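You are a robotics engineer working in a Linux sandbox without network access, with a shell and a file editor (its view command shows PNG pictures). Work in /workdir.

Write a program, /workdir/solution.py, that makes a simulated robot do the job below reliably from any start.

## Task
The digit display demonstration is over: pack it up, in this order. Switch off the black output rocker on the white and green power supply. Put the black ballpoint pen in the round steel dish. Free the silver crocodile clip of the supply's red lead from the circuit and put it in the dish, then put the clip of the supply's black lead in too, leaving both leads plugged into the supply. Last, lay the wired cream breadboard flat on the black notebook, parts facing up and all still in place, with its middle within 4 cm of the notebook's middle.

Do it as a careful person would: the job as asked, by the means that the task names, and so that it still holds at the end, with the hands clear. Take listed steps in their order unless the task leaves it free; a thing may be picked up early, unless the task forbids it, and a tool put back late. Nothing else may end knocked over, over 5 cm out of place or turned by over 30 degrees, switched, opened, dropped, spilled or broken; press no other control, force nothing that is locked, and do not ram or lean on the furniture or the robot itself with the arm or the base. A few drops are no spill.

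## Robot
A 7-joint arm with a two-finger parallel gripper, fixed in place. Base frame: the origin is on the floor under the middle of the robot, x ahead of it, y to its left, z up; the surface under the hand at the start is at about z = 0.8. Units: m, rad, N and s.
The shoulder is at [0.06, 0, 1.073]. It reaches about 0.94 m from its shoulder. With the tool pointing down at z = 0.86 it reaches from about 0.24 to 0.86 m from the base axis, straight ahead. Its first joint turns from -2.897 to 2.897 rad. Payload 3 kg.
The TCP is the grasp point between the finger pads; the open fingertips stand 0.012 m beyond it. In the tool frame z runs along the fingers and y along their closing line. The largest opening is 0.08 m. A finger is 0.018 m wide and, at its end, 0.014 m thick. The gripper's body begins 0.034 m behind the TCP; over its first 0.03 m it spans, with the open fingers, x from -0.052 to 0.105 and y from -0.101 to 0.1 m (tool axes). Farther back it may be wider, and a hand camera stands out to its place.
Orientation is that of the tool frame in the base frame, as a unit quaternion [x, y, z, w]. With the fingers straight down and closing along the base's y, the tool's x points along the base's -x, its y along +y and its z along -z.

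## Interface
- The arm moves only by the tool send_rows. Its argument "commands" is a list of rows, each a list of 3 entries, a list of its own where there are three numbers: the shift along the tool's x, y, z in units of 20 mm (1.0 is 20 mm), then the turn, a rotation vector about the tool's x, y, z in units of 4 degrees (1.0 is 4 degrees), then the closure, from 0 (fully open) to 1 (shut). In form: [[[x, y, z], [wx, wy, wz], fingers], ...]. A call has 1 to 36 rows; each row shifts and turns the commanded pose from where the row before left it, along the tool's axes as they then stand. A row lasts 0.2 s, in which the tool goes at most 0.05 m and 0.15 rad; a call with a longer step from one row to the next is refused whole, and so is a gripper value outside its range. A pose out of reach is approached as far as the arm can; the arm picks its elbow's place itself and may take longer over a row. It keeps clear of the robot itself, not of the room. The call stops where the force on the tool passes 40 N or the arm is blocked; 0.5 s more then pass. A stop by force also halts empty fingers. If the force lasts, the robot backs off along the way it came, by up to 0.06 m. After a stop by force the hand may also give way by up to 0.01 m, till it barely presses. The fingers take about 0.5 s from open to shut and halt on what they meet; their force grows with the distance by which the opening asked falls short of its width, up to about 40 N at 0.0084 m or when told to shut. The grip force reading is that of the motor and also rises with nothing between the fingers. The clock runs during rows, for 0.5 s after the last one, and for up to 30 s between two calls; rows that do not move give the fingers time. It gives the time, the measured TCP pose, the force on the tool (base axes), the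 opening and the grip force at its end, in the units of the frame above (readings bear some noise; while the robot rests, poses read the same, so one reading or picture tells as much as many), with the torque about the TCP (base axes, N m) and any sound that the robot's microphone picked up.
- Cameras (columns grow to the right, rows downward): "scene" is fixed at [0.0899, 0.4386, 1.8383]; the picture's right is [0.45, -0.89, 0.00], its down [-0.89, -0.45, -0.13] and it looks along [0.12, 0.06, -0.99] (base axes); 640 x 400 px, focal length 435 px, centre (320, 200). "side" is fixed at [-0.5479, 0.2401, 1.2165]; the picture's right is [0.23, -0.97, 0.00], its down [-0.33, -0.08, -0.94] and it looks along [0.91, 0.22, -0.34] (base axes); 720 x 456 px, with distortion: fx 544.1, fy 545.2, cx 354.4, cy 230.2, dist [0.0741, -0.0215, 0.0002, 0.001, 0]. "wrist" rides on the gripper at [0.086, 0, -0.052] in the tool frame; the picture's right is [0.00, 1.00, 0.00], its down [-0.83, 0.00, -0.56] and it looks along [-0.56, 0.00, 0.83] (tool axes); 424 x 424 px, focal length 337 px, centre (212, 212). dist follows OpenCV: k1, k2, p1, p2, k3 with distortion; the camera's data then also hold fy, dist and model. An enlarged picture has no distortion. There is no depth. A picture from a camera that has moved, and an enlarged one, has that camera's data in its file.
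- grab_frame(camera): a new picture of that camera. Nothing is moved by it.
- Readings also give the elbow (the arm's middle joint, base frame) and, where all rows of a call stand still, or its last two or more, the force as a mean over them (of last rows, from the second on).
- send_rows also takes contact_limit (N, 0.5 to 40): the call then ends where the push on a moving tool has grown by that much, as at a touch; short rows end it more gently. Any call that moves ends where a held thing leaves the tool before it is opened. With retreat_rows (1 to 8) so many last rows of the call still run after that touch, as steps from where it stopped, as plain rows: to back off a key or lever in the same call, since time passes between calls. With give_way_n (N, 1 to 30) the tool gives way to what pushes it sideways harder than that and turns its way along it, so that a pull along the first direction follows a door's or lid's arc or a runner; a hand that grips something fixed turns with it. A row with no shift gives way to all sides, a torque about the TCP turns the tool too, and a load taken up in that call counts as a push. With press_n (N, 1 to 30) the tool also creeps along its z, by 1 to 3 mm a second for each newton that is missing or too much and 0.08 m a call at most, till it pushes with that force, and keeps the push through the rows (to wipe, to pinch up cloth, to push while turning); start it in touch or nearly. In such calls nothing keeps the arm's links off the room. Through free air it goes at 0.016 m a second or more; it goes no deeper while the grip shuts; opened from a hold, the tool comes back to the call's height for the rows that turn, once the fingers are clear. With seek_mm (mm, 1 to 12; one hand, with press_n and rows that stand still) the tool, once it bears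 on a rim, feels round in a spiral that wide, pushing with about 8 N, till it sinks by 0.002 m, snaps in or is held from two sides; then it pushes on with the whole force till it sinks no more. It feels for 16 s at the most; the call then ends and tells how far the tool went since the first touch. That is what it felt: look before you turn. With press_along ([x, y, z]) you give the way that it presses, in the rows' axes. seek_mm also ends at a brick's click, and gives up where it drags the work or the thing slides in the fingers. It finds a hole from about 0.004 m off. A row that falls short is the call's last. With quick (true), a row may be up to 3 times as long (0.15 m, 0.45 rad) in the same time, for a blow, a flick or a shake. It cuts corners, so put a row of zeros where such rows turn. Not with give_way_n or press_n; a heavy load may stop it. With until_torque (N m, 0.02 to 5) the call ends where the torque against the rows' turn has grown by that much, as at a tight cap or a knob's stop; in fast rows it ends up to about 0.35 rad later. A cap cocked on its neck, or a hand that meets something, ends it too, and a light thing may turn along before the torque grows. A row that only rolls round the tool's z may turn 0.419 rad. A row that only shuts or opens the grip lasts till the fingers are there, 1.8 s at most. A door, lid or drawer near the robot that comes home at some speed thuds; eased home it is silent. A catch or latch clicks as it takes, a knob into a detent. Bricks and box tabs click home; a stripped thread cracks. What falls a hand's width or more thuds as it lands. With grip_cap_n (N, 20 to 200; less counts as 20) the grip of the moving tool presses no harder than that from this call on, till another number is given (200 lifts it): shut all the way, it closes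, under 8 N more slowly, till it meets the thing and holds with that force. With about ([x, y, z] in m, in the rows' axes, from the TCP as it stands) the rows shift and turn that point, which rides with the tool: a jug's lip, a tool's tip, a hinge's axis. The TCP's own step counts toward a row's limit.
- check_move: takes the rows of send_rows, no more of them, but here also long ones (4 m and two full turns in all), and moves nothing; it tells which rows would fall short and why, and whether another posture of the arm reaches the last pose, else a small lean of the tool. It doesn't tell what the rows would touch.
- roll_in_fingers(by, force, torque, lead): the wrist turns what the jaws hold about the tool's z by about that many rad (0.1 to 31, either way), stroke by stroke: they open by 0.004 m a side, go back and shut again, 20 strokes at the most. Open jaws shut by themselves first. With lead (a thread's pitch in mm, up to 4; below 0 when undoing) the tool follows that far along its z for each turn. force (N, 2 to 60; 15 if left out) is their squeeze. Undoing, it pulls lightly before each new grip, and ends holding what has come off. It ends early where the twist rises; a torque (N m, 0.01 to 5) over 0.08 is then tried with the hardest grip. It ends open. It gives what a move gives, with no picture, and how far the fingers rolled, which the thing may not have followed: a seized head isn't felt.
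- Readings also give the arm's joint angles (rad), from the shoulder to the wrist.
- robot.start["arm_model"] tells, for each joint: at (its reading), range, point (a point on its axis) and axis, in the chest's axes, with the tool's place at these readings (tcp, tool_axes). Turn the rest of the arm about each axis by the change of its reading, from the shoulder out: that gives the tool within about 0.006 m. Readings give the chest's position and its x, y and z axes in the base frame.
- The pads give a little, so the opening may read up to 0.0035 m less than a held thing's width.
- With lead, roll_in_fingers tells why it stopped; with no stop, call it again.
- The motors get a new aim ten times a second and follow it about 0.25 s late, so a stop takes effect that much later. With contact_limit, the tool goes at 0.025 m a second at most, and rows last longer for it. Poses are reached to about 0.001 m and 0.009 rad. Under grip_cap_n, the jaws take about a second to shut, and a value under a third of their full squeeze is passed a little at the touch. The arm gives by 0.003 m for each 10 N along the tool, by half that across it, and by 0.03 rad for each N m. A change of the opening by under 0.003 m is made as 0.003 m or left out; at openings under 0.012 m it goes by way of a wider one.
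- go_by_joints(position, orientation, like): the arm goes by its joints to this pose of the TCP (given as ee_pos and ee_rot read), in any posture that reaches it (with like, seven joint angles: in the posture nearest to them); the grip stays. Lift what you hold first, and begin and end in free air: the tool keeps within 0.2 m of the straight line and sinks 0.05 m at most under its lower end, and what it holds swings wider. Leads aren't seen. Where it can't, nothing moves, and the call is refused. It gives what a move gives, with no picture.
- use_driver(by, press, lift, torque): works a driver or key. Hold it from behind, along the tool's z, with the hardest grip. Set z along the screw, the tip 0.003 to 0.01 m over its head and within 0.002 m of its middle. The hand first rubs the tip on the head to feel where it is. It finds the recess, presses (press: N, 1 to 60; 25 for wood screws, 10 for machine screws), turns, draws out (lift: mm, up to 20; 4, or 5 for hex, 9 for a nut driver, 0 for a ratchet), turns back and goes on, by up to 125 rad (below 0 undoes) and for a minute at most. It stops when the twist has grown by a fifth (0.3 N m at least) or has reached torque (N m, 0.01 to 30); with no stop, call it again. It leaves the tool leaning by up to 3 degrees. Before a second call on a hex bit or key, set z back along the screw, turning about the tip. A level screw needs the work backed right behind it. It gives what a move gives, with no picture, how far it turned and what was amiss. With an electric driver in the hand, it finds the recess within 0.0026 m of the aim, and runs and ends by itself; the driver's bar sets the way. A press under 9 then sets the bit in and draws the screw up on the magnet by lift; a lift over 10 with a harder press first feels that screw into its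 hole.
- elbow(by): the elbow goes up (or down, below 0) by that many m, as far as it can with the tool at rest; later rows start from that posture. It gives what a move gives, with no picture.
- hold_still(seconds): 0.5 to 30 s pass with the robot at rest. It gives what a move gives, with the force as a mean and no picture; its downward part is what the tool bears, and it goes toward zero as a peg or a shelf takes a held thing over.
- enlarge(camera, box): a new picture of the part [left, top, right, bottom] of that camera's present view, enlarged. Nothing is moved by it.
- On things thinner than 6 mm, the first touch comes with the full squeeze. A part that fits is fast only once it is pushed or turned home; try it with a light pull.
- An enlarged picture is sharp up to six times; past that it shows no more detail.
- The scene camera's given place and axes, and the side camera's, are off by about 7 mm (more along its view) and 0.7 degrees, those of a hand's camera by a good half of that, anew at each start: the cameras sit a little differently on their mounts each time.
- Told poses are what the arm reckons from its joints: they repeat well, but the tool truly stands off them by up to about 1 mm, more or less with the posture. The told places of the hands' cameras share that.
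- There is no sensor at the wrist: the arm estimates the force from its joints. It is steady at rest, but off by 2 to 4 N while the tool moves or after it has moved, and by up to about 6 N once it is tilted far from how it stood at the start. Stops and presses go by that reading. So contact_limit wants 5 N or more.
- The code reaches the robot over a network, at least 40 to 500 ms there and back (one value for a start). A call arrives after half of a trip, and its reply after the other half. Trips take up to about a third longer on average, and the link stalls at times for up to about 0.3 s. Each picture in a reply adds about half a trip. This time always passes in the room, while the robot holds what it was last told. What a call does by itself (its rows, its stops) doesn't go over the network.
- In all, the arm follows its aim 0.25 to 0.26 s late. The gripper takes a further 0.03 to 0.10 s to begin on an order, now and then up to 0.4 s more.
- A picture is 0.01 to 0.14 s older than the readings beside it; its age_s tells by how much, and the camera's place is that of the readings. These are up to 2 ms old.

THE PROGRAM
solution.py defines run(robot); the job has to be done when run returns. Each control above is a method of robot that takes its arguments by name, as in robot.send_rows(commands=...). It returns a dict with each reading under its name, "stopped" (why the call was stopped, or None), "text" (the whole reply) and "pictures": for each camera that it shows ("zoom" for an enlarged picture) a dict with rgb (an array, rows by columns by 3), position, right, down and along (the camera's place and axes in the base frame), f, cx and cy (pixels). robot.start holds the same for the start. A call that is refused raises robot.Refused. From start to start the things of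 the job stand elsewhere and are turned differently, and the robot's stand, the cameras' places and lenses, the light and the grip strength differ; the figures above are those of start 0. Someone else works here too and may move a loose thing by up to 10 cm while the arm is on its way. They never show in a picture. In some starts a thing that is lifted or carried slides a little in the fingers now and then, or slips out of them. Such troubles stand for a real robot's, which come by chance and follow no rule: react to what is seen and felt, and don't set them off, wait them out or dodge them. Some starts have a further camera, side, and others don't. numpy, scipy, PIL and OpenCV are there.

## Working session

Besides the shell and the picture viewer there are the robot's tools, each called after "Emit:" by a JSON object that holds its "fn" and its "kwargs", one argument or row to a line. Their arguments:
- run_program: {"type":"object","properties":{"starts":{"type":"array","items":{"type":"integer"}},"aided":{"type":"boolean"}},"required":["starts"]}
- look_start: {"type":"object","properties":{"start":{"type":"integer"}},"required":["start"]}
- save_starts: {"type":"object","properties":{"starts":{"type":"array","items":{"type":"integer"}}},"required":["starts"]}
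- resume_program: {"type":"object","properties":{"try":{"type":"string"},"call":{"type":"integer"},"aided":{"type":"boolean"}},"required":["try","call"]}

Start 0 reads:
t: 0.0
ee_pos: [0.3654, 0.164, 1.0975]
ee_rot: [0.0, 1.0, -0.001, -0.001]
wrist_force: [0.0, 0.0, 0.0]
ft_torque: [0.0, 0.0, 0.0]
width: 0.0802
finger_force: 0.0
joint angles: [0.473, -0.656, 0.017, 2.616, 0.012, 1.185, 0.482]
elbow: [-0.054, -0.0568, 1.3741]
chest position: [0.0, -0.0001, 1.0731]
chest axes: [[1.0, 0.0, 0.0], [0.0, 1.0, 0.0], [0.0, 0.0, 1.0]]
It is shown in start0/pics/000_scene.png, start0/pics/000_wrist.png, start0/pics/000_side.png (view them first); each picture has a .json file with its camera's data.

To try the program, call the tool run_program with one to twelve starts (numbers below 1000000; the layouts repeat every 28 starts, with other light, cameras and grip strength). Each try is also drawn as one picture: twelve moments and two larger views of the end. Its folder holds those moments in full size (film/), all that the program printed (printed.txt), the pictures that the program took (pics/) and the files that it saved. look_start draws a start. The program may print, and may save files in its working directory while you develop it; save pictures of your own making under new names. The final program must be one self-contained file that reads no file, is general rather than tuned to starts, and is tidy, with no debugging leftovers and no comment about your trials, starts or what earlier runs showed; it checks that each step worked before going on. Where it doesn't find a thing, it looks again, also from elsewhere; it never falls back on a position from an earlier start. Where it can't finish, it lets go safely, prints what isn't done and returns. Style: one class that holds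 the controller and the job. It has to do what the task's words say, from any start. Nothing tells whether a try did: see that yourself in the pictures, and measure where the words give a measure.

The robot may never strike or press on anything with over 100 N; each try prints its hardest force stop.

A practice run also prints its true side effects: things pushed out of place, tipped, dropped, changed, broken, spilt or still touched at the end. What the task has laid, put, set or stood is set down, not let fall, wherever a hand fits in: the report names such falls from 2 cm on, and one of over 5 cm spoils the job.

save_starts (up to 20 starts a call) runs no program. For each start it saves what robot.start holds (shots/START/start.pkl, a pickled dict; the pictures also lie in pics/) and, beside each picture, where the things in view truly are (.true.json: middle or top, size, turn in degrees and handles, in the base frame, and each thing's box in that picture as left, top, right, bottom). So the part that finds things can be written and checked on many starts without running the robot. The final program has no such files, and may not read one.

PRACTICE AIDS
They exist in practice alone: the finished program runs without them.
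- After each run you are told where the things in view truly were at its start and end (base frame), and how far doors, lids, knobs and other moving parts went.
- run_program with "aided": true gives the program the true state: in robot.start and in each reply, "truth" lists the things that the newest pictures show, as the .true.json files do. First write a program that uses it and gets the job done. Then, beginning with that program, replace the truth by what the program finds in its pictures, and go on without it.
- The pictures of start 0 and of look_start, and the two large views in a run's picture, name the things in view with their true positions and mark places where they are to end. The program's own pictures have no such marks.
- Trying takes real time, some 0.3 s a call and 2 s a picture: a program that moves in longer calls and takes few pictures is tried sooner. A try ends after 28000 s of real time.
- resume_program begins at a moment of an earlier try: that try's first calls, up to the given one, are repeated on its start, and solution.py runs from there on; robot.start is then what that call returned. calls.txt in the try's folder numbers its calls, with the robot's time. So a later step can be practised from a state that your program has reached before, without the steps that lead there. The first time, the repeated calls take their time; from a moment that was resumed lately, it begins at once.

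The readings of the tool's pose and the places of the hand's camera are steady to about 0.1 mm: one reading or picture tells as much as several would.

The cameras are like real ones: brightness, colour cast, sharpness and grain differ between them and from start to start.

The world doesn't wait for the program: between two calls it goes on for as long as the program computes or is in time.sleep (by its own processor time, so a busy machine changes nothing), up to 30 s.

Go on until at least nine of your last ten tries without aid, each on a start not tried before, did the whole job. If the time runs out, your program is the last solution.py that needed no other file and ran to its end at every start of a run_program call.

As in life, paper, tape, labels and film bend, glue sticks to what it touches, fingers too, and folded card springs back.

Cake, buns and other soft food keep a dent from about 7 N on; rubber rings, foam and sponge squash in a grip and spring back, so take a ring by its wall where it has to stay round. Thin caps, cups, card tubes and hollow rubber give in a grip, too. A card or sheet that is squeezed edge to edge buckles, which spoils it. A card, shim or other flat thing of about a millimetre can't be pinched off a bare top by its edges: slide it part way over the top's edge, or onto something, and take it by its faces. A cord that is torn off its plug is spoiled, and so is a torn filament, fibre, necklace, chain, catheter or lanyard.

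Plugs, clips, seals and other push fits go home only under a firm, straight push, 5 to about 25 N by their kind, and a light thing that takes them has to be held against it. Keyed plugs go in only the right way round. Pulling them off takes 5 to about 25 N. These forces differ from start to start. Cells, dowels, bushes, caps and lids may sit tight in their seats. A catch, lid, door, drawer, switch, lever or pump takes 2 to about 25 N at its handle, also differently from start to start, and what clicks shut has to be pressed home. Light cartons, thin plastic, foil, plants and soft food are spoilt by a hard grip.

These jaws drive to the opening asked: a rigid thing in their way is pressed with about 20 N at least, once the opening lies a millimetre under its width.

```bash
cd /workdir; ls -laR . | head -50; cat start0/pics/*.json; nproc; free -g; python3 -c "import cv2,numpy,scipy;print(cv2.__version__,numpy.__version__,scipy.__version__)"; pip list 2>/dev/null
```

```text
.:
total 16
drwxr-xr-x  4 agent agent 4096 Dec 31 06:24 .
drwxr-xr-x 22 root  root  4096 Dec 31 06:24 ..
drwxr-xr-x  2 agent agent 4096 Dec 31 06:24 pics
drwxr-xr-x  3 agent agent 4096 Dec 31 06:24 start0

./pics:
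total 8
drwxr-xr-x 2 agent agent 4096 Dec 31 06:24 .
drwxr-xr-x 4 agent agent 4096 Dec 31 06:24 ..

./start0:
total 12
drwxr-xr-x 3 agent agent 4096 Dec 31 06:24 .
drwxr-xr-x 4 agent agent 4096 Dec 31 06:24 ..
drwxr-xr-x 2 agent agent 4096 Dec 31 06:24 pics

./start0/pics:
total 1108
drwxr-xr-x 2 agent agent   4096 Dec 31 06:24 .
drwxr-xr-x 3 agent agent   4096 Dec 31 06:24 ..
-rw-r--r-- 1 agent agent    195 Jan  1  1970 000_scene.json
-rw-r--r-- 1 agent agent 371888 Jan  1  1970 000_scene.png
-rw-r--r-- 1 agent agent    276 Jan  1  1970 000_side.json
-rw-r--r-- 1 agent agent 491873 Jan  1  1970 000_side.png
-rw-r--r-- 1 agent agent    192 Jan  1  1970 000_wrist.json
-rw-r--r-- 1 agent agent 243488 Jan  1  1970 000_wrist.png
{"position": [0.0899, 0.4386, 1.8383], "right": [0.45, -0.893, 0.0], "down": [-0.8855, -0.4462, -0.1294], "along": [0.1156, 0.0582, -0.9916], "f": 434.6, "cx": 320.0, "cy": 200.0, "age_s": 0.025}{"position": [-0.5479, 0.2401, 1.2165], "right": [0.2316, -0.9728, 0.0], "down": [-0.3343, -0.0796, -0.9391], "along": [0.9136, 0.2175, -0.3436], "f": 544.1, "cx": 354.4, "cy": 230.2, "fy": 545.2, "dist": [0.0741, -0.0215, 0.0002, 0.001, 0], "model": "radial", "age_s": 0.046}{"position": [0.28, 0.1637, 1.1506], "right": [-0.0006, 1.0, -0.0009], "down": [0.828, 0.001, 0.5608], "along": [0.5608, -0.0004, -0.828], "f": 336.7, "cx": 212.0, "cy": 212.0, "age_s": 0.039}2
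               total        used        free      shared  buff/cache   available
Mem:               3           0           3           0           0           3
Swap:              0           0           0
4.12.0 2.3.5 1.16.1
```

View /workdir/start0/pics/000_scene.png

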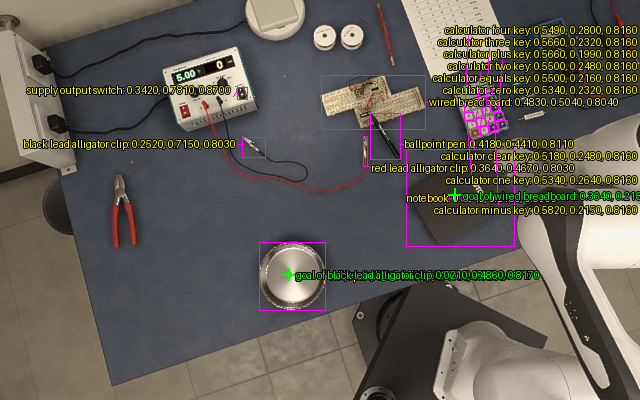

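View /workdir/start0/pics/000_wrist.png

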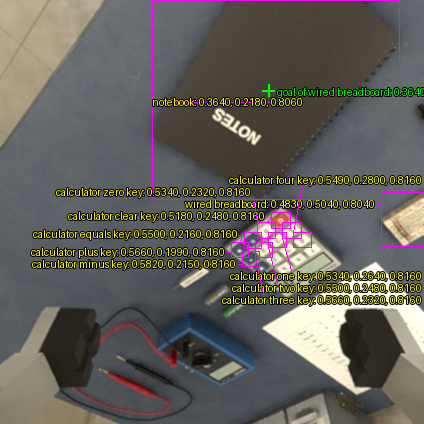

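View /workdir/start0/pics/000_side.png

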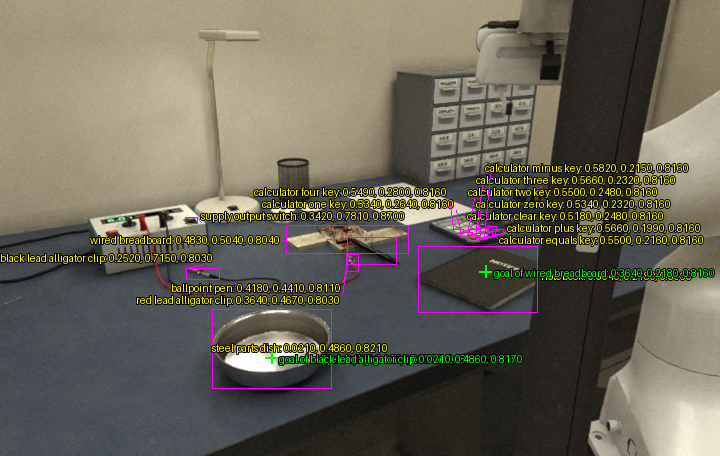

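Emit:
{"fn": "save_starts", "kwargs": {
  "starts": [0,1,2,3,4,5,6,7,8,9,10,11,12,13,14,15,16,17,18,19]
}}

```text
shots/0: start.pkl, pics/000_scene.true.json, pics/000_wrist.true.json, pics/000_side.true.json
shots/1: start.pkl, pics/000_scene.true.json, pics/000_wrist.true.json, pics/000_side.true.json
shots/2: start.pkl, pics/000_scene.true.json, pics/000_wrist.true.json, pics/000_side.true.json
shots/3: start.pkl, pics/000_scene.true.json, pics/000_wrist.true.json, pics/000_side.true.json
shots/4: start.pkl, pics/000_scene.true.json, pics/000_wrist.true.json, pics/000_side.true.json
shots/5: start.pkl, pics/000_scene.true.json, pics/000_wrist.true.json, pics/000_side.true.json
shots/6: start.pkl, pics/000_scene.true.json, pics/000_wrist.true.json, pics/000_side.true.json
shots/7: start.pkl, pics/000_scene.true.json, pics/000_wrist.true.json, pics/000_side.true.json
shots/8: start.pkl, pics/000_scene.true.json, pics/000_wrist.true.json, pics/000_side.true.json
shots/9: start.pkl, pics/000_scene.true.json, pics/000_wrist.true.json, pics/000_side.true.json
shots/10: start.pkl, pics/000_scene.true.json, pics/000_wrist.true.json, pics/000_side.true.json
shots/11: start.pkl, pics/000_scene.true.json, pics/000_wrist.true.json, pics/000_side.true.json
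shots/12: start.pkl, pics/000_scene.true.json, pics/000_wrist.true.json, pics/000_side.true.json
shots/13: start.pkl, pics/000_scene.true.json, pics/000_wrist.true.json, pics/000_side.true.json
shots/14: start.pkl, pics/000_scene.true.json, pics/000_wrist.true.json, pics/000_side.true.json
shots/15: start.pkl, pics/000_scene.true.json, pics/000_wrist.true.json, pics/000_side.true.json
shots/16: start.pkl, pics/000_scene.true.json, pics/000_wrist.true.json, pics/000_side.true.json
shots/17: start.pkl, pics/000_scene.true.json, pics/000_wrist.true.json, pics/000_side.true.json
shots/18: start.pkl, pics/000_scene.true.json, pics/000_wrist.true.json, pics/000_side.true.json
shots/19: start.pkl, pics/000_scene.true.json, pics/000_wrist.true.json, pics/000_side.true.json
```

```bash
cd /workdir; ls shots shots/0 shots/0/pics; cat shots/0/pics/*scene*.true.json
```

```text
shots:
0
1
10
11
12
13
14
15
16
17
18
19
2
3
4
5
6
7
8
9

shots/0:
pics
start.pkl

shots/0/pics:
000_scene.json
000_scene.png
000_scene.true.json
000_side.json
000_side.png
000_side.true.json
000_wrist.json
000_wrist.png
000_wrist.true.json
{"time_s": 0.0, "things": [{"name": "supply output switch", "centre": [0.342, 0.781, 0.87], "moves": "turns", "axis": [-0.71, 0.71, 0.0], "pivot": [0.342, 0.781, 0.868], "now": 10.0, "shut_open": [-10.0, 10.0], "box": [237, 87, 247, 99]}, {"name": "ballpoint pen", "centre": [0.418, 0.441, 0.811], "size": [0.128, 0.013, 0.015], "yaw": -122.0, "tilt": 108, "foot_top_z": [0.796, 0.825], "box": [370, 113, 400, 159]}, {"name": "steel parts dish", "centre": [0.021, 0.486, 0.821], "size": [0.15, 0.146, 0.042], "yaw": 160.0, "tilt": 0, "foot_top_z": [0.8, 0.842], "box": [259, 242, 325, 310]}, {"name": "red lead alligator clip", "centre": [0.364, 0.467, 0.803], "size": [0.011, 0.073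, 0.007], "yaw": -59.0, "tilt": 0, "foot_top_z": [0.8, 0.807], "box": [363, 136, 367, 166]}, {"name": "black lead alligator clip", "centre": [0.252, 0.715, 0.803], "size": [0.011, 0.073, 0.007], "yaw": -10.0, "tilt": 0, "foot_top_z": [0.8, 0.807], "box": [242, 137, 265, 157]}, {"name": "wired breadboard", "centre": [0.483, 0.504, 0.804], "size": [0.233, 0.109, 0.008], "yaw": -45.0, "tilt": 0, "foot_top_z": [0.8, 0.808], "box": [321, 75, 425, 129]}, {"name": "notebook", "centre": [0.364, 0.218, 0.806], "size": [0.155, 0.21, 0.013], "yaw": -123.0, "tilt": 0, "foot_top_z": [0.8, 0.813], "box": [406, 149, 514, 246]}, {"name": "calculator clear key", "centre": [0.518, 0.248, 0.816], "handles": [[0.518, 0.248, 0.818]], "moves": "slides", "axis": [0.0, 0.0, -1.0], "now": -0.0, "shut_open": [0.0, 0.002], "box": [471, 129, 480, 137]}, {"name": "calculator zero key", "centre": [0.534, 0.232, 0.816], "handles": [[0.534, 0.232, 0.818]], "moves": "slides", "axis": [0.0, 0.0, -1.0], "now": -0.0, "shut_open": [0.0, 0.002], "box": [480, 126, 489, 135]}, {"name": "calculator equals key", "centre": [0.55, 0.216, 0.816], "handles": [[0.55, 0.216, 0.818]], "moves": "slides", "axis": [0.0, 0.0, -1.0], "now": -0.0, "shut_open": [0.0, 0.002], "box": [488, 123, 498, 132]}, {"name": "calculator one key", "centre": [0.534, 0.264, 0.816], "handles": [[0.534, 0.264, 0.818]], "moves": "slides", "axis": [0.0, 0.0, -1.0], "now": -0.0, "shut_open": [0.0, 0.002], "box": [467, 121, 476, 129]}, {"name": "calculator two key", "centre": [0.55, 0.248, 0.816], "handles": [[0.55, 0.248, 0.818]], "moves": "slides", "axis": [0.0, 0.0, -1.0], "now": -0.0, "shut_open": [0.0, 0.002], "box": [476, 118, 485, 126]}, {"name": "calculator plus key", "centre": [0.566, 0.199, 0.816], "handles": [[0.566, 0.199, 0.818]], "moves":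 "slides", "axis": [0.0, 0.0, -1.0], "now": -0.0, "shut_open": [0.0, 0.002], "box": [497, 120, 507, 129]}, {"name": "calculator three key", "centre": [0.566, 0.232, 0.816], "handles": [[0.566, 0.232, 0.818]], "moves": "slides", "axis": [0.0, 0.0, -1.0], "now": -0.0, "shut_open": [0.0, 0.002], "box": [485, 115, 494, 123]}, {"name": "calculator four key", "centre": [0.549, 0.28, 0.816], "handles": [[0.549, 0.28, 0.818]], "moves": "slides", "axis": [0.0, 0.0, -1.0], "now": -0.0, "shut_open": [0.0, 0.002], "box": [464, 112, 473, 120]}, {"name": "calculator minus key", "centre": [0.582, 0.215, 0.816], "handles": [[0.582, 0.215, 0.818]], "moves": "slides", "axis": [0.0, 0.0, -1.0], "now": -0.0, "shut_open": [0.0, 0.002], "box": [494, 112, 503, 120]}]}
```

Emit:
{"fn": "save_starts", "kwargs": {
  "starts": [20,21,22,23,24,25,26,27,28,29,30,31,32,33,34,35,36,37,38,39]
}}

```text
shots/20: start.pkl, pics/000_scene.true.json, pics/000_wrist.true.json, pics/000_side.true.json
shots/21: start.pkl, pics/000_scene.true.json, pics/000_wrist.true.json, pics/000_side.true.json
shots/22: start.pkl, pics/000_scene.true.json, pics/000_wrist.true.json, pics/000_side.true.json
shots/23: start.pkl, pics/000_scene.true.json, pics/000_wrist.true.json, pics/000_side.true.json
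shots/24: start.pkl, pics/000_scene.true.json, pics/000_wrist.true.json, pics/000_side.true.json
shots/25: start.pkl, pics/000_scene.true.json, pics/000_wrist.true.json, pics/000_side.true.json
shots/26: start.pkl, pics/000_scene.true.json, pics/000_wrist.true.json, pics/000_side.true.json
shots/27: start.pkl, pics/000_scene.true.json, pics/000_wrist.true.json, pics/000_side.true.json
shots/28: start.pkl, pics/000_scene.true.json, pics/000_wrist.true.json, pics/000_side.true.json
shots/29: start.pkl, pics/000_scene.true.json, pics/000_wrist.true.json, pics/000_side.true.json
shots/30: start.pkl, pics/000_scene.true.json, pics/000_wrist.true.json, pics/000_side.true.json
shots/31: start.pkl, pics/000_scene.true.json, pics/000_wrist.true.json, pics/000_side.true.json
shots/32: start.pkl, pics/000_scene.true.json, pics/000_wrist.true.json, pics/000_side.true.json
shots/33: start.pkl, pics/000_scene.true.json, pics/000_wrist.true.json, pics/000_side.true.json
shots/34: start.pkl, pics/000_scene.true.json, pics/000_wrist.true.json, pics/000_side.true.json
shots/35: start.pkl, pics/000_scene.true.json, pics/000_wrist.true.json, pics/000_side.true.json
shots/36: start.pkl, pics/000_scene.true.json, pics/000_wrist.true.json, pics/000_side.true.json
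shots/37: start.pkl, pics/000_scene.true.json, pics/000_wrist.true.json, pics/000_side.true.json
shots/38: start.pkl, pics/000_scene.true.json, pics/000_wrist.true.json, pics/000_side.true.json
shots/39: start.pkl, pics/000_scene.true.json, pics/000_wrist.true.json, pics/000_side.true.json
```

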